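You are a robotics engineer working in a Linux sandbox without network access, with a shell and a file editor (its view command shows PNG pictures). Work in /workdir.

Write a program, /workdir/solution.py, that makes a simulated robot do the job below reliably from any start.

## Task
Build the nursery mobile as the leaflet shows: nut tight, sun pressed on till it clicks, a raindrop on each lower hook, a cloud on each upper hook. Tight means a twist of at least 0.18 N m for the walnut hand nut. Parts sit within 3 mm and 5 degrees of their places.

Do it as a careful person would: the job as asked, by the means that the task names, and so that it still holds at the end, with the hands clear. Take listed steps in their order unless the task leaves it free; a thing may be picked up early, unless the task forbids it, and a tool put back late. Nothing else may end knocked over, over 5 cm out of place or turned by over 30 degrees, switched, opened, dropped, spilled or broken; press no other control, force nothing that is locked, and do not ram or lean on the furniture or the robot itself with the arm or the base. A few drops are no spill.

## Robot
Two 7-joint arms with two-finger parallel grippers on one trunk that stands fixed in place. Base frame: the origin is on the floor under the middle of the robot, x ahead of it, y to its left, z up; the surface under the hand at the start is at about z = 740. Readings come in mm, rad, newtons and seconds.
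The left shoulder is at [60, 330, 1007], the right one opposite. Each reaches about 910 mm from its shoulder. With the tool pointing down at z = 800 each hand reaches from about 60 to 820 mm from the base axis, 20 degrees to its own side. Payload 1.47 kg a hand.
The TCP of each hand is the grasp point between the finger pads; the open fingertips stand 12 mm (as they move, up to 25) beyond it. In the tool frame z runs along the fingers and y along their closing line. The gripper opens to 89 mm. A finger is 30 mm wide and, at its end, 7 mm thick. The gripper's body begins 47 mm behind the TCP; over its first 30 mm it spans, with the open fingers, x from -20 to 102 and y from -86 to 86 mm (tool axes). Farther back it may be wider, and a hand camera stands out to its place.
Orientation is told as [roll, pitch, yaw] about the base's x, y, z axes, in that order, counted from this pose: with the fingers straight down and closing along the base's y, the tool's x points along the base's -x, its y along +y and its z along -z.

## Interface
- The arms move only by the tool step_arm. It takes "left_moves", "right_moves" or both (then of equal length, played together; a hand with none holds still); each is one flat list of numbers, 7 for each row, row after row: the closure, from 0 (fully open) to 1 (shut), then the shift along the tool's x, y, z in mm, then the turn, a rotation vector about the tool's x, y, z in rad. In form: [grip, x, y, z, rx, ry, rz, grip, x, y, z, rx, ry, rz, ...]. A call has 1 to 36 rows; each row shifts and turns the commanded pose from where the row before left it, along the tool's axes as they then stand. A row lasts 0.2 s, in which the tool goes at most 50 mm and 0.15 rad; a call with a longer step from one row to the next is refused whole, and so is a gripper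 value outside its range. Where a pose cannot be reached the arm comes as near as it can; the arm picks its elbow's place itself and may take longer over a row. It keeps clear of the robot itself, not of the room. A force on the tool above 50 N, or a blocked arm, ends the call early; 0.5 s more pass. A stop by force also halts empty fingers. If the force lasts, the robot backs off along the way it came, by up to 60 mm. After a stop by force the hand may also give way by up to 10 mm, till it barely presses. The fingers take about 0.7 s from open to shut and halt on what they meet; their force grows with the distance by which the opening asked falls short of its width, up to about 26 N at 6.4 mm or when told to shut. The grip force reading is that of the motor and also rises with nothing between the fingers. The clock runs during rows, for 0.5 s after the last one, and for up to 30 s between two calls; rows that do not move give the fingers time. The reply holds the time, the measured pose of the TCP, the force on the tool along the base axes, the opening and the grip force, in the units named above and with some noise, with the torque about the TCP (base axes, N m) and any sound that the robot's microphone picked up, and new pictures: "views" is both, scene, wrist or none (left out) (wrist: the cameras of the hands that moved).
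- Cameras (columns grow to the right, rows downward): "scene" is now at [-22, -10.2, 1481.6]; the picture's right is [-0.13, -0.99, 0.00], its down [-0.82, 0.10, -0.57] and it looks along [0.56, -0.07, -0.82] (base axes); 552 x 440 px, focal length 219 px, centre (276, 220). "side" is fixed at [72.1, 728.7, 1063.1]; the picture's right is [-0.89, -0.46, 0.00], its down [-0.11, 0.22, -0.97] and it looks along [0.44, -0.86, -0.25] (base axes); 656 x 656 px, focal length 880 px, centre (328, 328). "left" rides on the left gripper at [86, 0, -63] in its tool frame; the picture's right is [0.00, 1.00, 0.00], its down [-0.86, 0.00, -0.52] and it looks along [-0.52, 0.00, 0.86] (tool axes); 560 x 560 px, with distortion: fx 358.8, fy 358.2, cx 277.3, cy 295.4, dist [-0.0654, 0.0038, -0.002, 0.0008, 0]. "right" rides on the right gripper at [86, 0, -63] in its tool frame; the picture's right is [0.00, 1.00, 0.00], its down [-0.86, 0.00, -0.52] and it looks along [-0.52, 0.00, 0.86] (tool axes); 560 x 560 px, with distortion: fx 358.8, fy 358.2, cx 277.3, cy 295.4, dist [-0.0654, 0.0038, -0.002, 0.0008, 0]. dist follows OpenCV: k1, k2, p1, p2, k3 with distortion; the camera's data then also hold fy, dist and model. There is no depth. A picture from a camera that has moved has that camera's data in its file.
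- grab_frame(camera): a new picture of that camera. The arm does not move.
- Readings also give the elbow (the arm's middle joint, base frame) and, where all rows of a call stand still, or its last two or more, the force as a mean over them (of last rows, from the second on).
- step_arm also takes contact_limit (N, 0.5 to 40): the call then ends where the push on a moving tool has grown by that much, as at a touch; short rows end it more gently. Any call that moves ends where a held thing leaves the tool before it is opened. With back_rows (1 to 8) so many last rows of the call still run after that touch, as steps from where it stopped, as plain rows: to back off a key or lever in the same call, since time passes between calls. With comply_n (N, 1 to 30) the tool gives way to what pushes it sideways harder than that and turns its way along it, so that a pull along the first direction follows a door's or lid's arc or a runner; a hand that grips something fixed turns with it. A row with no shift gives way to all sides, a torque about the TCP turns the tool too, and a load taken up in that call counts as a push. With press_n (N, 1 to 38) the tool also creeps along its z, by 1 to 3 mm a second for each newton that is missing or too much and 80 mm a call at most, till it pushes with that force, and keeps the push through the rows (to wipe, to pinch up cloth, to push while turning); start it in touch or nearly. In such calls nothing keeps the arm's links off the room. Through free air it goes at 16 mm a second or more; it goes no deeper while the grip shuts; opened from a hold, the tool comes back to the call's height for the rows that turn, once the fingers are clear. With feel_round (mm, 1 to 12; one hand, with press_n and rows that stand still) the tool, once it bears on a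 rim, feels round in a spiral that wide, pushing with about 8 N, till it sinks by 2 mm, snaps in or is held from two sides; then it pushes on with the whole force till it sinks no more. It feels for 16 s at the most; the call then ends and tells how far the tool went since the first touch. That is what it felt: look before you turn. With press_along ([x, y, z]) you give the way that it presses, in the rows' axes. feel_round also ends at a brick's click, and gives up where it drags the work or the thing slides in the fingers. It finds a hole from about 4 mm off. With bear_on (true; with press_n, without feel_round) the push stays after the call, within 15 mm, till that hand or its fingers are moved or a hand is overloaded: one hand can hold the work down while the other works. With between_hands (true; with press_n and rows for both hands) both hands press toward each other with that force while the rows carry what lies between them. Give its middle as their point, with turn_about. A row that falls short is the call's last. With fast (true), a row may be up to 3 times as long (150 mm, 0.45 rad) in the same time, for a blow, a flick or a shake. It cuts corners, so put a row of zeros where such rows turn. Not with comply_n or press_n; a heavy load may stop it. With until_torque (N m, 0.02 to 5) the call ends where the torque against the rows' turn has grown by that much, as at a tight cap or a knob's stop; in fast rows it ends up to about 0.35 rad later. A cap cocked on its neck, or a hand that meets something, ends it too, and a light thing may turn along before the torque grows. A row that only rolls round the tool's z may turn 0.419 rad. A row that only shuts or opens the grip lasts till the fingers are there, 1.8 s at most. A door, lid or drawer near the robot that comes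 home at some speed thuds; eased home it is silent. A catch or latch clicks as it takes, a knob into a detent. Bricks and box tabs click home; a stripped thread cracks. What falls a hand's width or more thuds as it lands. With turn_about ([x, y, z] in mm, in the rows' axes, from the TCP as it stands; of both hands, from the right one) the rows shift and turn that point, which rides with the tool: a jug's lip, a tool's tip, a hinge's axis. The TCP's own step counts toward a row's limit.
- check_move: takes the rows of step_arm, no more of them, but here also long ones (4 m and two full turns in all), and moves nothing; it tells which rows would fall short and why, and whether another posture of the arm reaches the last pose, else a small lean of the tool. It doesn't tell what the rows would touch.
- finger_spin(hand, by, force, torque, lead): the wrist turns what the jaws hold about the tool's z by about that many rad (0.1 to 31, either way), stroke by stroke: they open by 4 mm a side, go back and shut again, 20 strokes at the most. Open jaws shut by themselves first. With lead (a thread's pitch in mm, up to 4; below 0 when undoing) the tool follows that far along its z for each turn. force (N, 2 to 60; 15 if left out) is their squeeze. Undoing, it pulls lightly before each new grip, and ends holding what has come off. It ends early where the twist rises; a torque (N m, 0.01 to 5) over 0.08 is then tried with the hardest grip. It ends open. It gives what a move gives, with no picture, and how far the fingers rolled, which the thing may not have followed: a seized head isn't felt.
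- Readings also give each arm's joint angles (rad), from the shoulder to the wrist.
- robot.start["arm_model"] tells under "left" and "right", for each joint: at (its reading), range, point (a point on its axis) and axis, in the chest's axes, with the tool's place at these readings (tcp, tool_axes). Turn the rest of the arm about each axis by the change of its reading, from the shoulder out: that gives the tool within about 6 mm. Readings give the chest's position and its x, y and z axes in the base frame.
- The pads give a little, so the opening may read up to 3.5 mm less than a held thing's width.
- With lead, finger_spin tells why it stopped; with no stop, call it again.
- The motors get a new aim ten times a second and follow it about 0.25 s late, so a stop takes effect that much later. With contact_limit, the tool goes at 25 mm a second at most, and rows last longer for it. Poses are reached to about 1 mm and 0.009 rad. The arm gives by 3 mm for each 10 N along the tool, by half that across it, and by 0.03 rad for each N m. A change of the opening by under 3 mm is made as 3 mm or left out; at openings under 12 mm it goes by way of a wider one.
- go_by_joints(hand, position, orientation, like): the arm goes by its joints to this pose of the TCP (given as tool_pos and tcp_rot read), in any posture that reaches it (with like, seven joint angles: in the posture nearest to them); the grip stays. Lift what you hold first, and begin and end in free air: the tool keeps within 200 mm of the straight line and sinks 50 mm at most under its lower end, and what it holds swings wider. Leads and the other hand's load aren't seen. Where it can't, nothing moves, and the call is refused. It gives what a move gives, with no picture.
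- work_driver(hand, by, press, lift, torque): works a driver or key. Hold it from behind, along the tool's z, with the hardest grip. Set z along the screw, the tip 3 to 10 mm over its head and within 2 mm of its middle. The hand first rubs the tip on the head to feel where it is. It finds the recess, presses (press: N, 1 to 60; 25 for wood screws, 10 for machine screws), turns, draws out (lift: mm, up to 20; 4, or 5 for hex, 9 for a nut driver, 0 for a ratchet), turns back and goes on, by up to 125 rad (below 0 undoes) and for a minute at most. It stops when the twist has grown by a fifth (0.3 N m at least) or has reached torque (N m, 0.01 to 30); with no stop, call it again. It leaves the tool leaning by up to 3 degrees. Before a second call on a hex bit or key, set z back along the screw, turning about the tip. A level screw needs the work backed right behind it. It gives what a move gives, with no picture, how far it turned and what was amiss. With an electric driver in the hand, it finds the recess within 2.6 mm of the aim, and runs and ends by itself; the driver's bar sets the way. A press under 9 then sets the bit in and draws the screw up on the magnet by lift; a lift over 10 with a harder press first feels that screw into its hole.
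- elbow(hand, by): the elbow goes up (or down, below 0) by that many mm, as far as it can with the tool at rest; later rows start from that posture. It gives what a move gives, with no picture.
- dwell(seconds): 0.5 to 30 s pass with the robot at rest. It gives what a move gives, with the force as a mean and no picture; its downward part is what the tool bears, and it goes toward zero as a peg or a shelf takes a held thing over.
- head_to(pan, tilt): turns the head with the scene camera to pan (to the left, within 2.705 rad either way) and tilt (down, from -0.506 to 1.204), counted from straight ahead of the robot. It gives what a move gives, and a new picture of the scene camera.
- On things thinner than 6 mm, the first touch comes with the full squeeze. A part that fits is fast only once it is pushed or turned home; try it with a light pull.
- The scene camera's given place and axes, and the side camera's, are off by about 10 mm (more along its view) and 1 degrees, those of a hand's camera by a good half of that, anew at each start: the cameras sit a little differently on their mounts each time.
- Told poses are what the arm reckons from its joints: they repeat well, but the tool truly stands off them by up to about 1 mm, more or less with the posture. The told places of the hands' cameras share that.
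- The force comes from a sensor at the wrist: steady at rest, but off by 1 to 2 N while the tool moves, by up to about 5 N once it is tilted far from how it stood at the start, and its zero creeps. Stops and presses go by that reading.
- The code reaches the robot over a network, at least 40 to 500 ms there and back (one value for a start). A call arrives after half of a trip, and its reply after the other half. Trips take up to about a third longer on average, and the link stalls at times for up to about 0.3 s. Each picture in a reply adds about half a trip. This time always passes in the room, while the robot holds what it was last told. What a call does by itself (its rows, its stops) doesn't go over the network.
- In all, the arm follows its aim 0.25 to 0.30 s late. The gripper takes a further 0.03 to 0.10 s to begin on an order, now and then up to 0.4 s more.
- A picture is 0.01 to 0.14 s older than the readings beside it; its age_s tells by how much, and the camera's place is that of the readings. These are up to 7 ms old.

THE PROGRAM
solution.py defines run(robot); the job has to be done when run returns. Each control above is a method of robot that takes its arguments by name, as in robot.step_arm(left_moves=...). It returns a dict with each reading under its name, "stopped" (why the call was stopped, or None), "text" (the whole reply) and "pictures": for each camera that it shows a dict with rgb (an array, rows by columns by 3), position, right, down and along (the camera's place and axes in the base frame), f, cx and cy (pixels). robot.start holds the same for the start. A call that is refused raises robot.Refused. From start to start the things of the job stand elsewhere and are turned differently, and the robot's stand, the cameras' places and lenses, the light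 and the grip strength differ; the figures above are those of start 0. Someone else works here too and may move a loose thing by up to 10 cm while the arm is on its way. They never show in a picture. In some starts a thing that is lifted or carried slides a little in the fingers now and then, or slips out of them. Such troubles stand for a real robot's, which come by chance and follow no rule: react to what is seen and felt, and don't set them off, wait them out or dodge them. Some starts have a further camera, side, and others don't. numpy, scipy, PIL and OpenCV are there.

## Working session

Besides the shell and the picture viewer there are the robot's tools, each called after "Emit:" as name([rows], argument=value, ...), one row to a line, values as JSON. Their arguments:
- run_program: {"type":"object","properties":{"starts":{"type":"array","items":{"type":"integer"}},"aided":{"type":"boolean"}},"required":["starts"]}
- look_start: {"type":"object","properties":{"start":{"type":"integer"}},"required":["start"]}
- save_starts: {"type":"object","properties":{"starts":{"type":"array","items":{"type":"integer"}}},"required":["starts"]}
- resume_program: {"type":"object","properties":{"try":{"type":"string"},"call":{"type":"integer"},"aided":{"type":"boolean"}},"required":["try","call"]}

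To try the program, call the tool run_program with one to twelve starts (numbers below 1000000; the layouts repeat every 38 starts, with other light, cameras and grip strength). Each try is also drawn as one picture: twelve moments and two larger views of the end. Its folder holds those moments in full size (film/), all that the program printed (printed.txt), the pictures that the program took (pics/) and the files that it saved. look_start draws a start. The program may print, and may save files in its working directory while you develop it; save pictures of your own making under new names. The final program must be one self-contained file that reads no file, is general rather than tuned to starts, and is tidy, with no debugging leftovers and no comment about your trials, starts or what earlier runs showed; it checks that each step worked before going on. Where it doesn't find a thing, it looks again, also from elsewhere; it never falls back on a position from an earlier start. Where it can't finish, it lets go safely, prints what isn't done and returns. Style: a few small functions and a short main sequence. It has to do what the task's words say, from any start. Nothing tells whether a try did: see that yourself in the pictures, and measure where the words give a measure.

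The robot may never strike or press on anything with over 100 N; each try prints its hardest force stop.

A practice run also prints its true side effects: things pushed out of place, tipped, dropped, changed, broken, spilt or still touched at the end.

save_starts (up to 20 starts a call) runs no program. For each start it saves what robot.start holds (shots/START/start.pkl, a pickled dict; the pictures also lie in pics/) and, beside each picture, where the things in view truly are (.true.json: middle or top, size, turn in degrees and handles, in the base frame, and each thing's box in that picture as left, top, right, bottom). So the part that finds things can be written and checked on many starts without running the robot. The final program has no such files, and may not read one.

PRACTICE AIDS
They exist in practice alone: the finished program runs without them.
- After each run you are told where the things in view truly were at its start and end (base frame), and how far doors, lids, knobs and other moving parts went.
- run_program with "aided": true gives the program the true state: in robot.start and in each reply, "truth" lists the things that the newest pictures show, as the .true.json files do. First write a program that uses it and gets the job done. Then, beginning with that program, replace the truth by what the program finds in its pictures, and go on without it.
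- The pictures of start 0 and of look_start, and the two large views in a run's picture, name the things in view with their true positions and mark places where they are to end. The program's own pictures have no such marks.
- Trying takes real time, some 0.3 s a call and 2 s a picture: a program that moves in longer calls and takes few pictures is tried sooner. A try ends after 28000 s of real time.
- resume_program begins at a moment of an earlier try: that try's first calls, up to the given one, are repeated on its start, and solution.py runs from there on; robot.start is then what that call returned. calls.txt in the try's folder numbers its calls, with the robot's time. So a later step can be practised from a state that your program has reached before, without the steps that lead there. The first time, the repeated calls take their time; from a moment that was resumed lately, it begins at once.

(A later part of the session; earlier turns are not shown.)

```bash
cd /workdir; cat src/50_plan.py src/60_look.py
```

```text
# ---------------------------------------------------------------- finding room

ENOUGH, PLENTY = 5., 16.


def fixtures():
    """Balls round the leaflet, the spools, the cloth and the window sill, in the frame of the work place."""
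    leaflet = [(173 + 145 * up, y, 265 * up - 7, 16) for up in np.linspace(0, 1, 14) for y in range(-198, 199, 18)]
    spools = [(x, y, z, 19) for x in (102, 166, 230) for y in (-358, -421) for z in (0, 14, 28)]
    cloth = [(x, y, 17, 22) for x in range(40, 301, 25) for y in (320, 350, 380)]
    sill = [(x, WALL, 215, 35) for x in range(-800, -360, 40)]
    return np.array(leaflet + spools + cloth + sill)


def placed(where, balls):
    return np.column_stack([carried(where, balls[:, :3]), balls[:, 3]])


def bounds(balls):
    return np.array([(balls[:, :3] - balls[:, 3:]).min(0), (balls[:, :3] + balls[:, 3:]).max(0)])


def from_above(goals, height=80.):
    """For each goal, the way straight down to it."""
    goals = np.reshape(goals, (-1, 4, 4))
    return np.stack([pose(z=height) @ goals, goals], 1)


def alike(kind):
    """The turns about its upright axis that leave a thing of this kind as it was."""
    return np.array([pose(yaw=yaw) for yaw in angles(kind.symmetry or 16)])


def shortest(stops, free):
    """The postures of the shortest route from the first stop to the second, on which all postures are free."""
    lengths, tried = cdist(stops, stops) + .5, set()
    while True:
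        onward, route = dijkstra(lengths, indices=1, return_predecessors=True)[1], [0]
        if onward[0] < 0:
            return []
        while route[-1] != 1:
            route.append(onward[route[-1]])
        legs = set(zip(route, route[1:])) - tried
        if not legs:
            return list(stops[route[1:]])
        tried |= legs
        for a, b in legs:
            if not free(np.linspace(stops[a], stops[b], int(abs(stops[a] - stops[b]).max() / .04) + 3)).all():
                lengths[a, b] = lengths[b, a] = np.inf


@dataclass(eq=False)
class Plan:
    """Which arm takes a part with which grip from which of its like poses, and the way that it brings it along."""
    worth: float
    arm: Arm
    part: Part
    grip: Grip
    start: np.ndarray
    way: np.ndarray


class Cell:
    """The two arms, and what is known of the things round them."""

    def __init__(self, robot):
        self.arms = [Arm(robot, 'left'), Arm(robot, 'right')]
        self.frame, self.base, self.holder = None, Part(BASE, mounted=True), Part(HOLDER)
        self.parts = [Part(kind) for kind in (*STACK, *[DROP, CLOUD] * 4)]
        self.errand, self.setbacks, self.random = None, 0, np.random.default_rng(0)

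    def varied(self, worths):
        """After setbacks the worths of choices are shuffled somewhat, so that another one is tried."""
        return worths * self.random.uniform(1 - .15 * min(self.setbacks, 2), 1, np.shape(worths))

    def other(self, arm):
        return self.arms[arm is self.arms[0]]

    def first(self, kind):
        return next(part for part in self.parts if part.kind is kind)

    def loose(self, *kinds):
        """The parts, of these kinds or of all, that are known to lie about."""
        return [part for part in self.parts if part.pose is not None and not part.mounted
                and (part.kind in kinds or not kinds) and not any(arm.load is part for arm in self.arms)]

    def mobile(self):
        return [part for part in (self.base, *self.parts) if part.mounted]

    def busy(self, arm):
        """A list with the balls round this arm, if it holds something and so stays where it is."""
        return [] if arm.load is None else [arm.balls()]

    def obstacles(self, *without, extra=()):
        things = [part for part in (*self.loose(), *self.mobile(), self.holder, *extra)
                  if part.pose is not None and part not in without]
        columns = [(*arm.chain.point[0, :2], z, 70) for arm in self.arms for z in range(780, 1050, 60)]
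        columns += [(-120, 0, z, 60) for z in range(780, 1500, 60)]
        return np.vstack([placed(self.frame, fixtures()), columns,
                          *(placed(part.pose, part.kind.shape.balls) for part in things)])

    def clearance(self, arm, joints, balls, opening, load=None):
        """For each posture, the least room round the hand, arm and load. The fingers may come a little nearer."""
        joints = np.atleast_2d(joints)
        good, room = ~np.isnan(joints[:, 0]), np.full(len(joints), -np.inf)
        if not good.any():
            return room
        tools, centres, radii = arm.limbs(joints[good])
        shoulder = self.other(arm).chain.point[1]
        balls = np.vstack([balls, [*shoulder, 135], [*shoulder + 130 * UP, 125]])
        hand = hand_boxes(opening) if load is None else np.concatenate([hand_boxes(opening), load[None]])
        nearest = cdist(centres.reshape(-1, 3), balls[:, :3]) - balls[:, 3]
        gaps = [(nearest.min(1).reshape(len(tools), -1) - radii).min(1)]
        rows, columns = np.nonzero(cdist(carried(tools, -50 * UP[None])[:, 0], balls[:, :3]) - balls[:, 3] < 175)
        local = np.einsum('ni,nij->nj', balls[columns, :3] - tools[rows, :3, 3], tools[rows, :3, :3])
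        for number, (low, high) in enumerate(hand):
            outside = size(np.maximum(np.maximum(low - local, local - high), 0)) - balls[columns, 3]
            np.minimum.at(gaps[0], rows, outside + 3 * (number < 4))
        body = carried(tools, corners(hand[4:9]).reshape(-1, 3))
        gaps.append((body[..., 2] - ground(self.frame, body)).min(1) + 9)
        gaps.append((centres[..., 2] - radii).min(1) - BOARD)
        gaps.append((carried(inverse(self.frame), centres)[..., 1] - radii).min(1) - WALL)
        room[good] = np.min(gaps, 0)
        return room

    def rooms(self, arm, ways, grips, balls, back=80):
        """The room that each grip has on each way of a part, and on the empty hand's way to and from its end."""
        tools = np.array([ways @ grip.tool for grip in grips])
        tools = np.concatenate([tools[:, :, -1:] @ [pose(z=-back), pose(z=-back / 2)], tools], 2)
        joints = arm.chain.solve(tools)
        room = self.clearance(arm, joints, balls, grips[0].wide).reshape(tools.shape[:3]).min(2)
        joints = joints.reshape(*tools.shape[:3], 7)
        tips = carried(tools[:, :, -1], corners(hand_boxes(grips[0].width)[:2]).reshape(-1, 3))
        fit = (np.ptp(joints, axis=2).max(2) < 1.2) & ((tips[..., 2] - ground(self.frame, tips)).min(2) > -1.5)
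        wrists = tools[:, :, -1, 1, 3] - 800 * tools[:, :, -1, 1, 2]
        strain = .3 * abs(joints[:, :, -1, 6]) + np.maximum(0, 1 - wrists / arm.rest[1, 3])
        return self.varied(np.where(fit, np.minimum(room, PLENTY) / (1 + strain / PLENTY), -np.inf))

    def plan(self, part, ways, balls, grips=None):
        """The best plan to bring a part along one of these ways, on which the balls stand."""
        grips, starts = grips or part.kind.grips, part.pose @ alike(part.kind)
        ways = np.concatenate([ways @ turn for turn in alike(part.kind)])
        plans = {}
        for arm in self.arms:
            if arm.load is not None:
                continue
            around = np.vstack([self.obstacles(part), *self.busy(self.other(arm))])
            taking = self.rooms(arm, from_above(starts, grips[0].lift), grips, around)
            bringing = self.rooms(arm, ways, grips, balls, 40)
            PLANS.append((part.kind.name, part.pose[:3, 3], np.degrees(heading(part.pose)), arm.side, taking, bringing.max(1)))  #DBG
            for rank, (grip, take, bring) in enumerate(zip(grips, taking, bringing)):
                plan = Plan(min(take.max(), bring.max()), arm, part, grip, starts[take.argmax()], ways[bring.argmax()])
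                plans[plan] = min(plan.worth, ENOUGH) + plan.worth + .2 * (take.max() + bring.max()) - 3 * rank ** .3
        return max(plans, key=plans.get)

    def travel(self, arm, tool):
        """Takes the hand to a pose, by way of raised postures where the direct way is not free."""
        balls = np.vstack([self.obstacles(), self.other(arm).balls()])
        load = arm.load and bounds(placed(arm.hold, arm.load.kind.shape.balls))
        ends, places = np.array([arm.joints, arm.chain.solve(tool)[0]]), np.array([arm.tool, tool])[:, :3, 3]
        if np.isnan(ends).any():
            raise Trouble(f'the {arm.side} hand cannot reach there')
        at_ends = self.clearance(arm, ends, balls, arm.opening, load)
        at_ends -= .2 * abs(at_ends) + 1

        def free(postures):
            """The room asked for grows with the distance from both ends."""
            points = arm.chain.forward(postures)[0][:, :3, 3]
            need = np.minimum((at_ends + growth * cdist(points, places)).min(1), margin)
            return ((self.clearance(arm, postures, balls, arm.opening, load) > need)
                    & (points[:, 2] > min(*places[:, 2], 900) - 3))

        for margin, growth, count in ((18, .1, 0), (18, .1, 20), (9, .02, 40)):
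            stops = [ends] + [near[free(near)][:count] for near in map(arm.chain.around, ends[:count])]
            if route := shortest(np.vstack(stops), free):
                return arm.swing(*route)
        note('no way', ends, at_ends, [len(stop) for stop in stops])  #DBG
        raise Trouble(f'no free way for the {arm.side} arm')

    def park(self, arm):
        if gap_between(arm.tool, arm.rest) > 10:
            self.travel(arm, arm.rest)

    def take_over(self, arm):
        """Makes this arm the working one. If it stands in the other one's way out, it goes first."""
        if self.other(arm).load is None:
            try:
                self.park(self.other(arm))
            except Trouble:
                self.park(arm)
                self.park(self.other(arm))

    def viewpoint(self, arm, target, distance):
        """The handiest tool pose with a steep view of a point, and its worth. It faces a load of the other hand."""
        sight, other = unit(np.array([0, -.16, 1])) * distance, self.other(arm)
        leans = (0, .3) if other.load is None else (0, -.3, -.55)
        tools = np.array([pose(yaw=yaw, pitch=lean) @ DOWN for yaw in angles(12) for lean in leans])
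        tools[:, :3, 3] = target - carried(tools @ arm.mount, sight[None])[:, 0]
        joints = arm.chain.solve(tools)
        room = self.clearance(arm, joints, np.vstack([self.obstacles(), *self.busy(other)]), arm.opening)
        worth = self.varied(np.minimum(room, 30)) - 100 * (room < 15) - 4 * np.nan_to_num(size(joints - arm.joints))
        if other.load is not None:
            worth += 20 * unit((tools @ arm.mount)[:, :3, 3] - target) @ (other.tool[:3, 2] + UP)
        return tools[np.argmax(worth)], worth.max()

    def look_at(self, target, distance, *arms):
        """A steep view of a point, by the handiest of these arms or of both."""
        tool, worth, arm = max(((*self.viewpoint(arm, target, distance), arm) for arm in arms or self.arms),
                               key=lambda choice: choice[1])
        if worth < -50:
            raise Trouble('there is no room to look')
        self.take_over(arm)
        self.travel(arm, tool)
        return arm.look()

    def look_twice(self, arm, tool, axis, twice=True):
        """Takes the hand to a pose, with a picture from there and one from farther round an upright axis."""
        turned = stirred(tool, pose(*axis), np.outer([1.3, -1.3, .9, -.9, .5, -.5], [0, 0, 0, 0, 0, 1]))
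        joints = arm.chain.solve([tool, *turned])
        room = self.clearance(arm, joints[1:], np.vstack([self.obstacles(), self.other(arm).balls()]), arm.opening)
        views = []
        for place in turned[(room > 15) & (abs(joints[1:] - joints[0]).max(1) < 2)][:twice]:
            with suppress(Trouble):
                self.travel(arm, place)
                views.append(arm.look())
        self.travel(arm, tool)
        return views + [arm.look()]


# ---------------------------------------------------------------- looking round

def calibrate(arm):
    """Finds how the hand's camera really sits, from the outlines of its own fingers. Gives a view of the board."""
    side, sights = np.sign(arm.rest[1, 3]), []
    arm.swing(arm.chain.solve(pose(440, 20 + 60 * side, 1070, -side * np.pi / 2, .45) @ DOWN)[0])
    for opening in (22., 45., 67., 89.):
        arm.spread(opening)
        view = View(arm.look().picture, np.eye(4), NOMINAL_MOUNT, arm.gap)
        view.free[5:-5, 5:-5] = 1
        sights.append((view, fingers(arm.gap)))
    guesses = [pose(x, y, z) for x in range(-15, 16, 3) for y in range(-12, 13, 3) for z in range(-18, 19, 3)]
    rough = explore(sights, guesses, np.zeros(3), [1.5, 1.5, 1.5, .008, .008, .008], (3, 2, 1.2, .8))
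    fine = refine(sights, rough, np.eye(4), [8, 8, 8, .03, .03, .03], (6, 4, 3, 2, 1.5, 1.5))
    note('calibrate', arm.side, match(sights, fine), difference(fine, np.eye(4)))  #DBG
    if match(sights, fine)[0] < .5:
        raise Trouble(f'the {arm.side} camera does not show the fingers clearly')
    arm.mount = inverse(fine) @ NOMINAL_MOUNT
    view = View(view.picture, arm.tool, arm.mount, arm.gap)
    arm.swing(arm.chain.solve(arm.rest)[0])
    return view


def aim_camera(cell, arm):
    """Corrects the camera's tilt by how the base's hole wanders while the hand turns above it. Gives the hole's poses."""
    cell.take_over(arm)
    posture = np.nan_to_num(arm.chain.solve([pose(*cell.base.pose[:2, 3], 1030, yaw) @ DOWN for yaw in (0, np.pi)]))
    posture, holes, tools = posture[np.argmax(posture[:, 3])], [], []
    for posture[6] in (-2.1, 0, 2.1):
        cell.travel(arm, arm.chain.forward(posture)[0][0])
        where, quality = fit([(arm.look(), BASE.shape)], cell.base.pose, 24, [3, 3, 0, 0, 0, .05], [9, 9, 0, 0, 0, 1])
        if quality < FOUND:
            raise Trouble('the base is not where it was')
        holes.append(where @ pose(z=24))
        tools.append(arm.tool)
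    points, pivot = np.array(holes)[:, :, 3:], 20 * UP
    seen, true = ((inverse(tools) @ point).mean(0)[:3, 0] - pivot for point in (points, points.mean(0)))
    arm.mount = stirred(arm.mount, pose(*pivot), np.r_[0, 0, 0, np.cross(unit(seen), unit(true))])[0]
    note('aim', arm.side, points.mean(0)[:3, 0], 'bias', seen - true, 'spread', (inverse(tools) @ (points - points.mean(0)))[:, :2, 0].ravel().round(1).tolist(), [np.degrees(heading(hole)) for hole in holes])  #DBG
    return holes


def find_base(cell):
    """Brings both arms to rest, with their cameras calibrated, and finds the mobile's base."""
    for arm in cell.arms:
        arm.line(pose(z=max(0, 1100 - arm.tool[2, 3])) @ arm.tool, stride=40.)
    for arm in cell.arms:
        arm.swing(arm.chain.solve(arm.rest)[0])
    views = [calibrate(arm) for arm in cell.arms]
    where, quality = search(views, BASE, grid(pose(z=BOARD), (300, 720), (-200, 260)))
    note('base', where is not None and where[:3, 3], quality)  #DBG
    if quality < FOUND:
        raise Trouble('the base is not to be seen')
    cell.frame = cell.base.pose = pose(*where[:2, 3], BOARD, (heading(where) + np.pi / 4) % (np.pi / 2) - np.pi / 4)
    holes = np.array([hole for arm in cell.arms for hole in aim_camera(cell, arm)])
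    cell.frame = cell.base.pose = pose(*holes[:, :2, 3].mean(0), BOARD, heading(holes.mean(0)))


def vacant(cell, point):
    """Whether a part could be at this place: it is neither another known thing nor part of the surroundings."""
    x, y, _ = carried(inverse(cell.frame), point[None])[0]
    taken = [size(spot(part)[:2] - point[:2]) < part.kind.spot[1] + 13
             for part in (*cell.loose(), cell.base, cell.holder) if part.pose is not None]
    return not (any(taken) or x < -220 or (x > 165 and abs(y) < 225) or (x > 92 and y < -325))


def identify(cell, views):
    """Gives a pose to each thing that has none, as far as the views show it. The plainest kinds come first."""
    area = floor_under(cell.frame, work_place(cell.frame))
    kinds = TEAL_RING, RED_RING, SUN, DROP, SMALL_CROSS, SLEEVE, CLOUD, NUT, LARGE_CROSS
    for kind, mark in [(kind, kind.spot) for kind in kinds] + [(SLEEVE, (*SLEEVE.fallen[:3], 12))]:
        lost = [part for part in cell.parts if part.kind is kind and part.pose is None]
        points = [point for point in patches(views, area, *mark) if vacant(cell, point)] if lost else []
        doubtful = {}
        for point in points[:22 + 3 * len(lost)]:
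            if lost and vacant(cell, point):
                where, quality = locate(views, kind, point, cell.frame)
                note('identify', kind.name, quality, true_error(Part(kind), where) if quality else '')  #DBG
                if quality and quality > SURE + .06 * (tilt(where) > .05) and vacant(cell, spot(Part(kind, where))):
                    lost.pop().pose = where
                elif quality > FOUND - .08:
                    doubtful[Part(kind, where)] = quality
        for part in sorted(doubtful, key=doubtful.get, reverse=True):
            with suppress(Trouble):
                if lost and vacant(cell, spot(part)):
                    point = floor_under(cell.frame, spot(part))
                    where, quality = locate([cell.look_at(spot(part), 230)], kind, point, cell.frame)
                    note('inspect', kind.name, doubtful[part], quality, true_error(part, where) if quality else '')  #DBG
                    if quality > SURE - .08:
                        lost.pop().pose = where


def find_post(cell, views):
    """Finds the post in its holder, or else where it fell: standing, by its pink foot, or lying, by its stud."""
    post, area = cell.first(POST), work_place(cell.frame)
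    where, quality = search(views, FULL_HOLDER, grid(cell.frame, (-200, 160), (-290, 290)))
    note('holder', quality)  #DBG
    post.pose = None
    if quality > .52:
        cell.holder.pose, post.pose = where, where @ pose(z=2)
    elif cell.holder.pose is not None:
        feet = [point for point in patches(views, floor_under(cell.frame, area), PINK, 6, 20, 30) if vacant(cell, point)]
        found = [locate(views, POST, point, cell.frame) for point in feet[:12]]
        for height in (12, 36):
            studs = [point for point in patches(views, area, GREY, 1, 14, height) if vacant(cell, point)]
            found += [locate_by_stud(views, point + height * UP) for point in studs[:12]]
        where, quality = max(found, key=lambda result: result[1], default=(None, 0))
        note('post', quality, true_error(post, where))  #DBG
        post.pose = where if quality > .52 else None


def survey(cell):
    """Looks over the work place, and again from other places, till it is known where all the parts are."""
    left, right = cell.arms
    targets = [(right, 50, -120), (right, 50, -320), (right, -120, -320), (right, -120, -120),
               (left, -120, 60), (left, -100, 230), (left, 80, 230), (left, 50, 40)]
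    for shift, distance in ((0, 330), (-45, 290), (45, 290)):
        views = []
        for arm, x, y in targets:
            with suppress(Trouble):
                views.append(cell.look_at((cell.frame @ pose(x + shift, y + shift))[:3, 3], distance, arm))
        record('survey', views=views, frame=cell.frame)  #DBG
        for part in cell.loose():
            sights = best_sights(views, part.kind, spot(part))
            if sights and refit(part, [view for view, _ in sights])[1] < FOUND:
                note('gone', part.kind.name, part.pose[:3, 3])  #DBG
                part.pose = None
        if not cell.first(POST).mounted:
            find_post(cell, views)
        identify(cell, views)
        compare(cell)  #DBG
        if all(part.pose is not None for part in cell.parts):
            return
    if cell.first(POST).pose is None:
        raise Trouble('the post is not to be seen')


def learn_hold(arm):
    """Sees how the load sits in the fingers, and keeps its outline just as it shows there."""
    grip, kind = arm.grip, arm.load.kind
    squash = np.diag([1, min(1., arm.gap / grip.width) if grip.tight else 1., 1, 1])
    shape = Shape(moved(inverse(arm.hold) @ squash @ arm.hold, kind.shape.probes))
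    view, turn = arm.look().in_hand(), .05 if kind in (LARGE_CROSS, SMALL_CROSS) else 1e-4
    prior = arm.hold  #DBG
    arm.hold = refine([(view, shape)], arm.hold, pose(z=17), [1.5, .3, .1, .003, .003, turn])
    arm.outline = view.traced(shape, arm.hold)
    record('learn', view=view, kind=kind.name, shape=shape, prior=prior, firm=arm.hold)  #DBG
    note('  learn', match([(view, shape)], arm.hold), match([(view, arm.outline)], arm.hold), difference(arm.hold, prior), true_error(arm.load, arm.tool @ arm.hold))  #DBG


def check_hold(arm, view):
    """Sees that the load is still in the hand, and whether it has slid there. Tells how well it matches."""
    sights, height = [(view.in_hand(), arm.outline)], (inverse(arm.hold) @ pose(z=17))[2, 3]
    turn = .03 * (arm.load.kind in (LARGE_CROSS, SMALL_CROSS))
    sunk = np.array([pose(*-way * arm.tool[2, :3] * [1, 0, 1]) @ arm.hold for way in range(10, 41, 2)])
    near, far = (fit(sights, guesses, height, [1, 0, spread, 0, .04, turn], [1, .3, 4, .003, .02, turn])
                 for guesses, spread in ((arm.hold, 4), (sunk, 1)))
    slid, quality = far if far[1] > near[1] + .12 else near
    record('hold', view=sights[0][0], kind=arm.load.kind.name, shape=arm.outline, prior=arm.hold, firm=slid)  #DBG
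    note('hold', arm.load.kind.name, arm.gap, match(sights, arm.hold), 'slid', quality, difference(slid, arm.hold), true_error(arm.load, arm.tool @ arm.hold))  #DBG
    if quality < .25 or not arm.has(arm.grip.width):
        raise Trouble(f'the {arm.load.kind.name} is not in the hand')
    if quality > match(sights, arm.hold)[0] + .08:
        arm.hold = slid
    return quality


def track(cell, part, views, shape, height, rise):
    """Sees where a part of the mobile is, by a shape in its frame; the rest of the mobile is shifted with it."""
    sights = [(view, shape) for view in views]
    turn = .02 * (part.kind not in (POST, BASE))
    where, quality = fit(sights, part.pose, height, [2, 2, 0, 0, 0, turn], [4, 4, rise, 0, 0, turn * 3])
    record('track', views=views, kind=part.kind.name, shape=shape, prior=part.pose, fit=where)  #DBG
    note('track', part.kind.name, quality, where[:3, 3], difference(where, part.pose))  #DBG
    if quality < .3:
        raise Trouble(f'the {part.kind.name} is not where it was')
    where[2, 3] = part.pose[2, 3]
    shift = pose(*(where - part.pose)[:3, 3])
    for other in cell.mobile():
        other.pose = shift @ other.pose
    part.pose = where


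def confirm(cell, arm, part):
    """Sees that a part that was just let go is at its goal, if need be from other places as well."""
    turn = .05 * bool(part.kind.symmetry)
    for distance in (0, 200, 260):
        view = cell.look_at(spot(part), distance, cell.other(arm) if distance > 200 else arm) if distance else arm.look()
        where, quality = fit([(view, part.kind.shape)], part.pose, part.kind.spot[3],
                             [1.5, 1.5, 0, 0, 0, turn], [3, 3, .5, .02, .02, turn * 2])
        record('confirm', view=view, kind=part.kind.name, prior=part.pose, fit=where)  #DBG
        note('confirm', part.kind.name, quality, difference(where, part.pose), true_error(part, part.pose))  #DBG
        if quality > (.55 if part.kind is TEAL_RING else .35) and gap_between(where, part.pose) < 7:
            part.mounted = True
            return
    part.pose = None
    raise Trouble(f'the {part.kind.name} did not stay in its place')


def look_on_mobile(cell, part, goal):
    """Looks for a lost part at its goal and, if it goes on the post, above that. Tells whether it is there."""
    kind, views = part.kind, []
    reach, turn = (1 if kind.eye or kind is POST else BOARD + 216 - goal[2, 3]), .05 * bool(kind.symmetry)
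    for arm in cell.arms:
        with suppress(Trouble):
            views.append(cell.look_at(spot(Part(kind, goal)) + reach / 2 * UP, 240, arm))
    yaws = angles(8 * kind.symmetry)[:8] if kind.symmetry and reach > 1 else [0.]
    guesses = np.array([pose(z=rise) @ goal @ pose(yaw=yaw) for rise in np.arange(0, reach, 2) for yaw in yaws])
    sights = [(view, kind.shape) for view in views]
    where, quality = fit(sights, guesses, kind.spot[3], [2, 2, 1, .12, .12, turn], [3, 3, 2, .1, .1, .2]) if views else (goal, 0)
    record('mobile', views=views, kind=kind.name, prior=goal, fit=where)  #DBG
    note('on mobile', kind.name, quality, difference(where, goal), true_error(part, where))  #DBG
    if quality > .48:
        part.mounted = where[2, 3] < goal[2, 3] + 5 and gap_between(where, goal) < 9
        part.pose = goal if part.mounted else where
    return quality > .48
```

```bash
cd /workdir; cat src/70_handle.py src/80_steps.py
```

```text
# ---------------------------------------------------------------- handling parts

def pick(cell, plan):
    """Takes a part from where it lies, or from the other hand, and lifts it."""
    arm, part, grip, giver = plan.arm, plan.part, plan.grip, cell.other(plan.arm)
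    note('pick', part.kind.name, arm.side, part.pose[:3, 3], 'worth', plan.worth, 'grip', list(part.kind.grips).index(grip) if grip in part.kind.grips else 'body')  #DBG
    if plan.worth < 0:
        raise Trouble(f'there is no room to take the {part.kind.name}')
    if giver.load is not part:
        cell.take_over(arm)
    arm.spread(grip.wide)
    part.pose = plan.start
    views = [cell.look_at(spot(part), 230, arm)] if part.kind is TEAL_RING else []
    views += cell.look_twice(arm, part.pose @ grip.tool @ pose(z=-80), spot(part), part.kind in STACK or not stands(part))
    find_again(part, views)
    if lies(part):
        grip = replace(grip, tool=pose(yaw=-heading(inverse(plan.start) @ part.pose)) @ grip.tool)
    tool = part.pose @ grip.tool
    arm.glide(tool @ pose(z=-35), tool, limit=3.)
    offset = difference(inverse(arm.tool) @ tool, np.eye(4)) * [1, 0, 1, 0, 1, 0]
    arm.spread(grip.tight)
    note('  shut', arm.gap, arm.force, offset)  #DBG
    if not arm.has(grip.width):
        arm.spread(grip.wide)
        raise Trouble(f'the fingers missed the {part.kind.name}')
    arm.load, arm.grip, arm.origin = part, grip, part.pose
    arm.hold = nudged(np.eye(4), offset)[0] @ inverse(grip.tool)
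    if giver.load is part:
        giver.release()
        cell.park(giver)
    learn_hold(arm)
    on_post = size((part.pose - cell.base.pose)[:2, 3]) < 20 and part.pose[2, 3] > BOARD + 80
    lifted = pose(z=grip.lift + 50 * on_post) @ arm.tool
    arm.trail = [lifted @ pose(z=grip.lift - 80), lifted][grip.lift == 80:]
    arm.withdraw()


def let_go(arm, where, back=75):
    part, part.pose = arm.load, where
    arm.release(back)
    return part


def feel_in(arm, seat):
    """Lowers the tool to its seat. Where the load is held up, it taps round that place till the load goes on."""
    pattern = [pose(radius * np.cos(turn), radius * np.sin(turn), 0, twist * np.cos(3 * turn))
               for radius, count, twist in ((0, 1, 0), (1.1, 6, .02), (2.1, 12, .04), (3.2, 18, .02)) for turn in angles(count)]
    limit, stride, slack = TOUCH.get(arm.load.kind, (3.5, 2.5, 9))
    aim, level = seat, np.inf
    while True:
        arm.line(pose(z=-1.5) @ aim, limit, stride)
        short = arm.tool[2, 3] - seat[2, 3]
        note('  tap', (aim - seat)[:2, 3], 'short', short, arm.force)  #DBG
        if short < slack:
            return
        if short < level - 3:
            level, aims = short, [pose(*aim[:3, 3]) @ offset @ pose(*-aim[:3, 3]) @ aim for offset in pattern]
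        if not aims:
            raise Trouble(f'the {arm.load.kind.name} does not go in')
        aim = aims.pop(0)
        arm.line(pose(z=3) @ arm.tool)
        arm.line(pose(z=short + 3) @ aim)


def ease_over(arm, seat):
    """Lowers the soft ring to its seat past the post's shoulder, which can't be felt through it.

    The ring is tipped to hook its near side behind the shoulder, and then wiggled level. If it ends up askew,
    it is taken no further: once let go, it slides down, or it stays on the shoulder and is taken again.
    """
    middle = pose(*(seat @ arm.hold @ pose(z=5))[:3, 3], heading(seat))
    steps = ((3.5, 0, 86, .22), (3.5, 0, 78, .22), (1.5, .9, 77, .22), (0, -.9, 76.5, .22), (-1.5, .9, 76, .2),
             (-2.5, -.9, 75.5, .18), (-3.5, .9, 74.5, .1), (-3.5, -.9, 73.5, .05), (-2.5, 0, 70, 0), (-2.5, 0, 64, 0))
    way = stirred(seat, middle, [(out, aside, up, 0, tip, 0) for out, aside, up, tip in steps])
    arm.glide(way[0])
    for tool in way[1:]:
        arm.line(tool, stride=2.)
    with suppress(Trouble):
        if check_hold(arm, arm.look()) > .5 and gap_between(arm.tool @ arm.hold, middle @ pose(z=59)) < 6:
            feel_in(arm, pose(z=seat[2, 3] - arm.tool[2, 3]) @ arm.tool)


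def put_down(cell, arm, seat):
    """Sets the load on the board, or the post back into its holder. Seat: the tool's pose there."""
    cell.travel(arm, pose(z=80) @ seat)
    arm.glide(pose(z=30) @ seat)
    if arm.load.kind is POST and not lies(arm.load):
        feel_in(arm, seat)
    else:
        arm.line(pose(z=-.7) @ seat, 2.5, 2.5)
    let_go(arm, seat @ arm.hold, 75 if arm.grip.lift > 75 else 40)


def free_places(cell, part):
    """Poses for a part on the board, clear of the mobile and the other things, freest first. What lies stays so."""
    def extent(thing):
        balls = placed(thing.pose, thing.kind.shape.balls)
        return (size(balls[:, :2] - spot(thing)[:2]) + balls[:, 3]).max()

    points = grid(cell.frame, (-180, 125), (-270, 271))[::15, ::15].reshape(-1, 3)
    others = [other for other in (*cell.loose(), cell.holder) if other is not part and other.pose is not None]
    free = np.min([size((points - spot(other))[:, :2]) - extent(other) for other in others]
                  + [size(points - cell.base.pose[:3, 3]) - 125], 0) - extent(part)
    worth = np.minimum(free, 40) - .03 * size(points - spot(part))
    if lies(part):
        rest, yaws = pose(*-spot(part)[:2], -lowest(part.kind, part.pose) - 1) @ part.pose, angles(6)
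    else:
        rest, yaws = np.eye(4), angles(4 * part.kind.symmetry)[:4] if part.kind.symmetry else [0.]
    return [pose(*point, yaw) @ rest for point in points[free > 15][np.argsort(-worth[free > 15])] for yaw in yaws]


def body_grips(part, bulge, leaning=False):
    """Grips at a bulge in which the fingers close along a level line: from above, or also leaning."""
    leans, turns, lift = ((.35, -.35, .7, -.7, 1.1), bulge.turns, 12.) if leaning else ((), (0.,), 80.)
    x, y, _ = part.pose[:3, 2 if lies(part) else 1]
    centre, end = carried(part.pose, np.array([bulge.centre]))[0], np.sign(bulge.centre[0])
    styles = [(0, 0, 9), (0, 9, 9), (0, -9, 9)] + [(lean, 9 * np.sign(lean), 6.5) for lean in leans]
    tools = [inverse(part.pose) @ pose(*centre + rise * UP, np.arctan2(y, x) + turn + flip, lean) @ DOWN
             @ pose(aside, 0, depth - fingertip(bulge.tight or bulge.width))
             for rise in (0, 4.5) for lean, aside, depth in styles for turn in turns for flip in (0, np.pi)]
    return [Grip(tool, bulge.width + 13, bulge.tight, bulge.width, lift) for tool in tools
            if not end or tool[0, 2] * end < -.5]


def handiest_grips(cell, part):
    """A few grips of one sort that have room to take a part where it is. Leaning ones reach in under the mobile."""
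    sorts = [part.kind.grips + part.kind.spare_grips] * (not lies(part)) + [body_grips(part, bulge, True) for bulge in part.kind.body]
    best, most = [], 0
    for grips in filter(None, sorts):
        starts = from_above(part.pose @ alike(part.kind), grips[0].lift)
        room = np.max([cell.rooms(arm, starts, grips, cell.obstacles(part)).max(1) for arm in cell.arms], 0)
        if most < min(room.max(), ENOUGH):
            most = room.max()
            best = [grip for grip, own in zip(grips, room) if own >= .7 * most][:6]
    return best


def move_aside(cell, part, prospect):
    """Moves a part to a free place, if there is one that gives it a better prospect. Tells whether it did."""
    best, start, least, grips = None, part.pose, max(prospect() + 2, 0), handiest_grips(cell, part)
    for goal in free_places(cell, part)[:60 * bool(grips)]:
        part.pose = goal
        onward, part.pose = prospect(), start
        if onward > least:
            plan = cell.plan(part, from_above(goal), cell.obstacles(part), grips)
            if plan.worth > 0:
                best, least = plan, onward
                if least > PLENTY - 5:
                    break
    note('aside', part.kind.name, start[:3, 3], least, best and best.way[-1][:3, 3])  #DBG
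    if best is not None:
        pick(cell, best)
        put_down(cell, best.arm, best.way[-1] @ best.grip.tool)
        find_again(part, [best.arm.look()])
    return best is not None


def plan_to_right(cell, part):
    """The best plan to take a lying part by its body and hold it upright for the other hand."""
    places = np.array([[pose(x, 0, 900 if part.kind is POST else 1010, yaw)] for x in (300, 360) for yaw in angles(12)])
    for bulge in part.kind.body[:3 if part.kind is POST else 1]:
        plan = cell.plan(part, places, cell.obstacles(part), body_grips(part, bulge))
        if plan.worth > 1:
            break
    return plan


def offer(cell, plan):
    """Holds a part that lay on its side upright, and sees with both cameras how it is turned."""
    arm, part = plan.arm, plan.part
    cell.travel(arm, plan.way[-1] @ plan.grip.tool)
    part.pose = arm.tool @ arm.hold
    find_again(part, [cell.look_at(spot(part), 230, cell.other(arm)), arm.look()])


def fetch(cell, kind, ways, ignored=()):
    """Takes a part of this kind in a grip that suits one of the ways, on which the ignored things don't count."""
    def planned(part):
        return plan_to_right(cell, part) if lies(part) else cell.plan(part, ways, cell.obstacles(part, *ignored))

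    def take(plan):
        for thing in sorted(cell.loose(), key=lambda thing: size(spot(thing) - spot(part)))[:3]:
            movable = thing.kind is not POST or lies(thing)
            if plan.worth < ENOUGH and movable and move_aside(cell, thing, lambda: planned(part).worth):
                plan = planned(part)
        pick(cell, plan)
        return plan

    if not cell.loose(kind):
        raise Trouble(f'no {kind.name} is to be seen')
    first = max(map(planned, cell.loose(kind)), key=lambda plan: plan.worth + 4 * lies(plan.part))
    part = first.part
    if not lies(part):
        return take(first)
    offer(cell, take(first))
    if planned(part).worth < ENOUGH:
        move_aside(cell, part, lambda: PLENTY * stands(part))
    return take(planned(part))


def put_back(cell, arm):
    """Sets the load down where it came from or at a free place, else on whatever is under it."""
    cell.take_over(arm)
    arm.load.pose = arm.origin
    goals = np.array([arm.origin] * int(arm.origin[2, 3] < 800) + free_places(cell, arm.load)[:80])
    room = cell.rooms(arm, from_above(goals), [replace(arm.grip, tool=inverse(arm.hold))], cell.obstacles())[0]
    for goal in goals[np.argsort(-np.minimum(room, 0), kind='stable')[:3]]:
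        with suppress(Trouble):
            return put_down(cell, arm, goal @ inverse(arm.hold))
        arm.withdraw()
    arm.line(pose(z=BOARD + 25 - arm.tool[2, 3]) @ arm.tool, 3.)
    let_go(arm, None)


def recover(cell):
    """Frees both hands, putting back what they still hold."""
    for arm in cell.arms:
        arm.withdraw()
        if arm.load is not None:
            arm.spread(0.)
            if arm.gap < 1.2:
                arm.load.pose, arm.load = None, None
    for arm in cell.arms:
        if arm.load is not None:
            put_back(cell, arm)


# ---------------------------------------------------------------- the steps of the job

TRIES = 6


def hook(cross, kind, number):
    """The frame of a hook for this sort of ornament: under its dip, at the cross's foot, with x outward."""
    _, hollow, bearing = HOOKS[kind]
    return cross @ pose(yaw=bearing + number * np.pi / 2) @ pose(hollow)


def on_hook(where, kind, out=0., up=-3.5, lean=0.):
    """The pose of an ornament with its eye at this place of a hook's frame; by default, as it hangs."""
    return where @ pose(out, 0, up, pitch=lean) @ pose(z=-kind.eye, yaw=np.pi / 2)


def hook_ways(where, kind):
    """An ornament's ways over a hook's ball to the dip. They lean the hand more or less away from the post."""
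    steps = (34, 30), (30, 16), (16, 15), (11, 10.5), (0, 4)
    return np.array([[on_hook(where, kind, out, up, lean - out / 140) for out, up in steps] for lean in (.13, .2, .3)])


def make_room(cell):
    """Moves away the parts that could not be reached any more once the crosses are on the post."""
    foot = cell.base.pose @ pose(z=4)
    coming = [Part(kind, foot @ pose(z=height)) for kind, (_, height) in STACK.items()]
    coming += [Part(kind, on_hook(hook(foot @ pose(z=STACK[cross][1]), kind, number), kind))
               for kind, (cross, _, _) in HOOKS.items() for number in range(4)]

    def prospect(part):
        turn = min(cell.parts.index(part), len(STACK))
        balls = cell.obstacles(part, *cell.parts[:turn], extra=coming[:turn] if part.kind in STACK else coming)
        starts = from_above(part.pose @ alike(part.kind))
        grips = body_grips(part, part.kind.body[0]) if lies(part) else part.kind.grips[:1 if part.kind is DROP else 3]
        return max(cell.rooms(arm, starts, grips, balls).max() for arm in cell.arms)

    for part in cell.loose(SLEEVE, RED_RING, NUT, SUN, DROP, CLOUD):
        if gap_between(part.pose, foot) < 180 and prospect(part) < ENOUGH + 2:
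            move_aside(cell, part, lambda: prospect(part))


def landmark(cell):
    """The part that the next one of the stack goes on, the shape to know it by, and that shape's height."""
    post = cell.first(POST)
    if not post.mounted:
        return cell.base, BASE.shape, 24
    if not cell.first(SLEEVE).mounted:
        return post, SHAFT, 200
    return post, Shape(STUD), 200


def stack(cell, kind):
    """Puts a part on the post, or the post into the base."""
    below, shape, height = landmark(cell)
    release, end = (level + 4 * (kind is POST) for level in STACK[kind])
    entry = 20 if kind is POST else 207 - release
    plan = fetch(cell, kind, from_above(below.pose @ pose(z=release), entry + 65), cell.mobile())
    arm, goal = plan.arm, inverse(below.pose) @ plan.way[-1]
    rest = goal @ pose(z=end - release if kind is LARGE_CROSS else 0)
    cell.errand = plan.part, below.pose @ rest
    views = cell.look_twice(arm, plan.way[0] @ inverse(arm.hold), below.pose[:3, 3])
    check_hold(arm, views[-1])
    track(cell, below, views, shape, height, 3 if len(views) > 1 else .3)
    seat = below.pose @ goal @ inverse(arm.hold)
    arm.glide(pose(z=entry + 6) @ seat)
    if kind is TEAL_RING:
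        ease_over(arm, seat)
    else:
        feel_in(arm, seat)
    if kind is POST:
        arm.wait(4, press_n=10)
    confirm(cell, arm, let_go(arm, below.pose @ rest))


def steady(cell, arm):
    """Presses the base down with shut fingers, between two arms of the large cross, and keeps it so."""
    press = grip(33, 0, 0, 0, -.66, (0, 24), np.pi)
    ways = np.array([[cell.base.pose @ pose(yaw=np.pi / 4 + turn + aside) @ pose(47)]
                     for aside in (0, .15, -.15) for turn in angles(4)])
    tool = ways[np.argmax(cell.rooms(arm, ways, [press], cell.obstacles(cell.base, cell.first(TEAL_RING))))][0] @ press.tool
    cell.take_over(arm)
    arm.spread(0.)
    cell.travel(arm, tool @ pose(z=-80))
    arm.glide(tool @ pose(z=-12))
    arm.wait(3)
    idle = arm.force
    if arm.line(tool @ pose(z=6), 3., 2.):
        raise Trouble('the base is not under the fingers')
    along, steps = unit(.45 * UP - .55 * arm.tool[2, :3]), np.zeros((6, 6))
    for _ in range(4):
        arm.play(steps, press_n=25, bear_on=True, press_along=along.tolist())
        sideways = (arm.force - idle) * [1, 1, 0]
        note('steady', arm.side, arm.tool[:3, 3], arm.force, 'idle', idle)  #DBG
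        if size(sideways) < 3:
            break
        steps[0, :3] = .17 * sideways @ arm.tool[:3, :3]


def tighten(cell):
    """Runs the nut down and tightens it, while the other hand keeps the base from turning along."""
    nut, seat = cell.first(NUT), cell.first(POST).pose[2, 3] + STACK[NUT][1]
    left, right = cell.arms
    tools = from_above(nut.pose @ alike(NUT))
    rooms = [cell.rooms(arm, tools, NUT.grips, cell.obstacles(*cell.mobile()))[0] for arm in cell.arms]
    arm = right if rooms[1].max() > ENOUGH else left
    steady(cell, cell.other(arm))
    arm.spread(NUT.grips[0].wide)
    nut.pose = tools[np.argmax(rooms[arm is right]), -1]
    views = cell.look_twice(arm, nut.pose @ NUT.grips[0].tool @ pose(z=-70), nut.pose[:3, 3])
    track(cell, nut, views, NUT.shape, 9, 3)
    arm.glide(nut.pose @ NUT.grips[0].tool)
    for _ in range(5):
        reply = arm.call('finger_spin', hand=arm.side, by=31, force=15, torque=.25, lead=1.25)
        nut.pose[2, 3] = max(seat, nut.pose[2, 3] - reply['fingers rolled'] * 1.25 / (2 * np.pi))
        note('spin', arm.tool[:3, 3], reply['text'][:200].split('\n')[0], [line for line in reply['text'].split('\n') if 'roll' in line or 'stopped' in line])  #DBG
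        if 'rose to the torque' in reply['text']:
            break
    else:
        raise Trouble('the nut does not get tight')
    arm.grip = NUT.grips[0]
    arm.release()
    cell.other(arm).withdraw()
    if nut.pose[2, 3] > seat + 2:
        raise Trouble('the nut is stuck before its seat')


def press_sun(cell):
    """Presses the sun down with shut fingers till it clicks."""
    sun = cell.first(SUN)
    arm = min(cell.arms, key=lambda arm: gap_between(arm.tool, sun.pose))
    top = pose(*sun.pose[:2, 3], sun.pose[2, 3] + 55, heading(arm.tool @ DOWN)) @ DOWN
    cell.travel(arm, pose(z=25) @ top)
    arm.spread(0.)
    arm.trail = [pose(z=60) @ top]
    arm.line(pose(z=-8) @ top, 2., 2.)
    note('sun top', arm.tool[:3, 3], top[2, 3])  #DBG
    clicked = any(arm.wait(5, press_n=force).get('heard') for force in (18, 24, 32))
    note('pressed', clicked, arm.tool[:3, 3], arm.force)  #DBG
    arm.withdraw()
    if not clicked:
        raise Trouble('the sun did not click')


def hang(cell, kind, number):
    """Threads an ornament's eye over a hook."""
    cross = cell.first(HOOKS[kind][0])
    plan = fetch(cell, kind, hook_ways(hook(cross.pose, kind, number), kind), [cross])
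    arm, way = plan.arm, inverse(cross.pose) @ plan.way
    cell.errand = plan.part, on_hook(hook(cross.pose, kind, number), kind)
    cell.travel(arm, plan.way[0] @ inverse(arm.hold))
    view = arm.look()
    check_hold(arm, view)
    track(cell, cross, [view], Shape(hooks(*HOOKS[kind][1:])), 11, .3)
    tools = cross.pose @ way @ inverse(arm.hold) @ pose(-1.2)
    arm.glide(tools[1], limit=3.)
    arm.glide(*tools[2:], limit=2.5, stride=4.)
    confirm(cell, arm, let_go(arm, on_hook(hook(cross.pose, kind, number), kind)))


def hooks_from_left(cell, kind):
    cross = cell.first(HOOKS[kind][0])
    return sorted(range(4), key=lambda number: -hook(cross.pose, kind, number)[1, 3])


def attempt(cell, step, *arguments):
    """Does a step. After trouble it frees the hands, looks round and begins the step anew."""
    if begin(cell, step, arguments):  #DBG
        return  #DBG
    for cell.setbacks in range(TRIES):
        try:
            errand, cell.errand = cell.errand, None
            if errand and errand[0].pose is None and look_on_mobile(cell, *errand):
                if errand[0].mounted:
                    return
            elif cell.setbacks and cell.frame is not None:
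                survey(cell)
                make_room(cell)
            return step(cell, *arguments)
        except Trouble as trouble:
            print(f'{step.__name__}: {trouble}')
            note('TROUBLE', trouble)  #DBG
            recover(cell)
            if cell.setbacks == TRIES - 1:
                raise


def run(robot):
    robot = watched(robot)  #DBG
    cell = Cell(robot)
    try:
        attempt(cell, find_base)
        attempt(cell, survey)
        for kind in STACK:
            if kind in (POST, LARGE_CROSS):
                attempt(cell, make_room)
            attempt(cell, stack, kind)
            if kind is NUT:
                attempt(cell, tighten)
        attempt(cell, press_sun)
        for kind in HOOKS:
            for number in hooks_from_left(cell, kind):
                attempt(cell, hang, kind, number)
    except Trouble as trouble:
        missing = [part.kind.name for part in cell.parts if not part.mounted]
        print(f'Not finished, because {trouble}. Not in place: {", ".join(missing) or "nothing"}.')
    for arm in cell.arms:
        with suppress(Trouble):
            cell.park(arm)
    finish(cell)  #DBG
```

```bash
cd /workdir; cat dev.py; cat build.py; cat sh; ls runs | tail -15; ls runs/039_start77 | head -30
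```

```text
import pickle,time,os,traceback
np.set_printoptions(precision=2,suppress=True,linewidth=250)
RESUME=None      # (run folder, step index)
STOP_AFTER=999
CAP=2200
class Capped(Exception): pass
import collections
PLANS=collections.deque(maxlen=8)
D=dict(calls=0,step=0,rec=0,truth=[],time=0.,robot=None,skip=0)
NAMES={'blue felt raindrop':DROP,'white felt cloud':CLOUD,'teal felt ring':TEAL_RING,'red spacer ring':RED_RING,'yellow felt sun':SUN,'mobile post':POST,'large hook cross':LARGE_CROSS,'small hook cross':SMALL_CROSS,'white spacer sleeve':SLEEVE,'walnut hand nut':NUT}
HALF={DROP:32,CLOUD:27.5,TEAL_RING:5,RED_RING:5,SUN:15,POST:103.5,LARGE_CROSS:9,SMALL_CROSS:9,SLEEVE:22,NUT:7}
def fmt(x):
    if isinstance(x,(float,np.floating)): return '%.2f'%x
    if isinstance(x,np.ndarray) and x.shape==(6,): return str(np.r_[x[:3],np.degrees(x[3:])].round(1)).replace('  ',' ')
    if isinstance(x,np.ndarray) and x.shape==(1,): return '%.2f'%x[0]
    if isinstance(x,np.ndarray): return str(x.round(1)).replace('  ',' ')
    if isinstance(x,list): return '['+' '.join(fmt(y) for y in x)+']'
    return str(x)
def note(*a):
    with open('notes.txt','a') as f: f.write('%d %.0fs '%(D['calls'],D['time'])+' '.join(fmt(x) for x in a)+'\n')
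def pack(x):
    if isinstance(x,View):
        pic={k:v for k,v in x.picture.items() if k!='rgb'}; pic['png']=cv2.imencode('.png',x.picture['rgb'])[1]
        return dict(view=1,pic=pic,tool=x.tool,mount=inverse(x.tool)@x.camera,gap=x.gap)
    if isinstance(x,Shape): return x.probes
    if isinstance(x,list): return [pack(y) for y in x]
    return x
def record(tag,**k):
    D['rec']+=1
    pickle.dump(dict({a:pack(b) for a,b in k.items()},truth=D['truth'],calls=D['calls']),open('rec_%03d_%s.pkl'%(D['calls'],tag),'wb'))
def true_error(part,where):
    T=[t for t in D['truth'] if NAMES.get(t['name']) is part.kind]
    if not T: return ''
    c=carried(where,HALF[part.kind]*UP[None])[0]; t=min(T,key=lambda t:size(c-t['centre'])); per=360/max(part.kind.symmetry,1)
    return 'TRUE e%s yaw %.0f tilt %.0f/%s'%(fmt(c-t['centre']),(np.degrees(heading(where))-t['yaw']+per/2)%per-per/2 if part.kind.symmetry else 0,np.degrees(tilt(where)),t['tilt'])
def compare(cell):
    for p in cell.parts:
        if not p.mounted: note('  ',p.kind.name,'LOST' if p.pose is None else (fmt(p.pose[:3,3]),true_error(p,p.pose)))
class Watched:
    def __init__(s,robot):
        s.robot,s.Refused=robot,robot.Refused; s.start=dict(robot.start); s.see(s.start)
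        if RESUME:
            old=pickle.load(open('/workdir/runs/%s/state_%02d.pkl'%RESUME,'rb')); s.start={**old['start'],**s.start}; D['old']=old; D['calls']=old['calls']
        D['start']={k:s.start[k] for k in('arm_model','chest position')}
    def see(s,r):
        D['time']=r.get('time',0); new=r.get('truth') or []
        D['truth']=new+[t for t in D['truth'] if not any(n['name']==t['name'] and (size(np.subtract(n['centre'],t['centre']))<12 or NAMES.get(n['name']) not in(DROP,CLOUD)) for n in new)]
    def __getattr__(s,name):
        def call(**k):
            D['calls']+=1
            if D['time']>CAP: raise Capped()
            r=getattr(s.robot,name)(**k); s.see(r)
            if r.get('stopped') and 'as much as was asked' not in r['stopped']: note('STOP',name,r['stopped'][:110])
            if r.get('heard'): note('HEARD',r['heard'])
            return r
        return call
def watched(robot): return Watched(robot)
def things(cell): return [cell.base,cell.holder,*cell.parts]
def begin(cell,step,arguments):
    D['step']+=1
    if RESUME and D['step']==1:
        old=D['old']; cell.frame=old['frame']
        for p,(w,m) in zip(things(cell),old['parts']): p.pose,p.mounted=w,m
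        for a,(m,o) in zip(cell.arms,old['arms']): a.mount,a.opening=m,o
    if RESUME and D['step']<RESUME[1]: return True
    if D['step']>STOP_AFTER: return True
    pickle.dump(dict(calls=D['calls'],start=D['start'],frame=cell.frame,parts=[(p.pose,p.mounted) for p in things(cell)],arms=[(a.mount,a.opening) for a in cell.arms]),open('state_%02d.pkl'%D['step'],'wb'))
    note('=== STEP',D['step'],step.__name__,*[getattr(a,'name',a) for a in arguments])
def finish(cell): note('=== END','cpu %.0f'%time.process_time())
_run=run
def run(robot):
    try: _run(robot)
    except Capped: print('CAPPED'); note('=== CAPPED','cpu %.0f'%time.process_time())
TRIES=4
_attempt=attempt
def attempt(cell,step,*a):
    try: _attempt(cell,step,*a)
    except Trouble as e:
        note('GAVE UP',e)
        if step is not hang and step is not tighten and step is not press_sun: raise
import glob,sys,re
def source(debug=True,files=None):
    out=''
    for f in sorted(glob.glob('/workdir/src/*.py')):
        if files and not any(f.split('/')[-1].startswith(x) for x in files): continue
        for l in open(f):
            if l.rstrip().endswith('#DBG') and not debug: continue
            out+=l
    return out
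if __name__=='__main__':
    mode=sys.argv[1]
    if mode=='final': s=source(False)
    else:
        s=source(True)+'\n\n'+open('/workdir/dev.py').read()
        if mode!='dev': s+='\n\n'+open(mode).read()
    open('/workdir/solution.py','w').write(s)
#!/bin/bash
# sh RUN [from-pattern] [lines]
grep -v "identify\|POSTURE\|^[0-9]* [0-9]*s    " /workdir/runs/$1/notes.txt | sed -n "/${2:-STEP}/,\$p" | head -${3:-40} | cut -c1-${4:-190}
038_start3
038_start5
038_start7
039_start77
039_start78
039_start80
039_start82
039_start84
039_start85
039_start86
039_start88
039_start89
039_start90
039_start92
039_start96
calls.txt
film
film.png
notes.txt
pics
printed.txt
rec_068_survey.pkl
rec_074_pick.pkl
rec_079_learn.pkl
rec_085_hold.pkl
rec_085_track.pkl
rec_094_confirm.pkl
rec_102_pick.pkl
rec_106_learn.pkl
rec_114_pick.pkl
rec_123_pick.pkl
rec_127_learn.pkl
rec_136_hold.pkl
rec_136_track.pkl
rec_148_hold.pkl
rec_152_confirm.pkl
rec_158_pick.pkl
rec_180_survey.pkl
rec_185_pick.pkl
rec_190_learn.pkl
rec_197_hold.pkl
rec_197_track.pkl
rec_202_confirm.pkl
rec_208_pick.pkl
rec_213_learn.pkl
```

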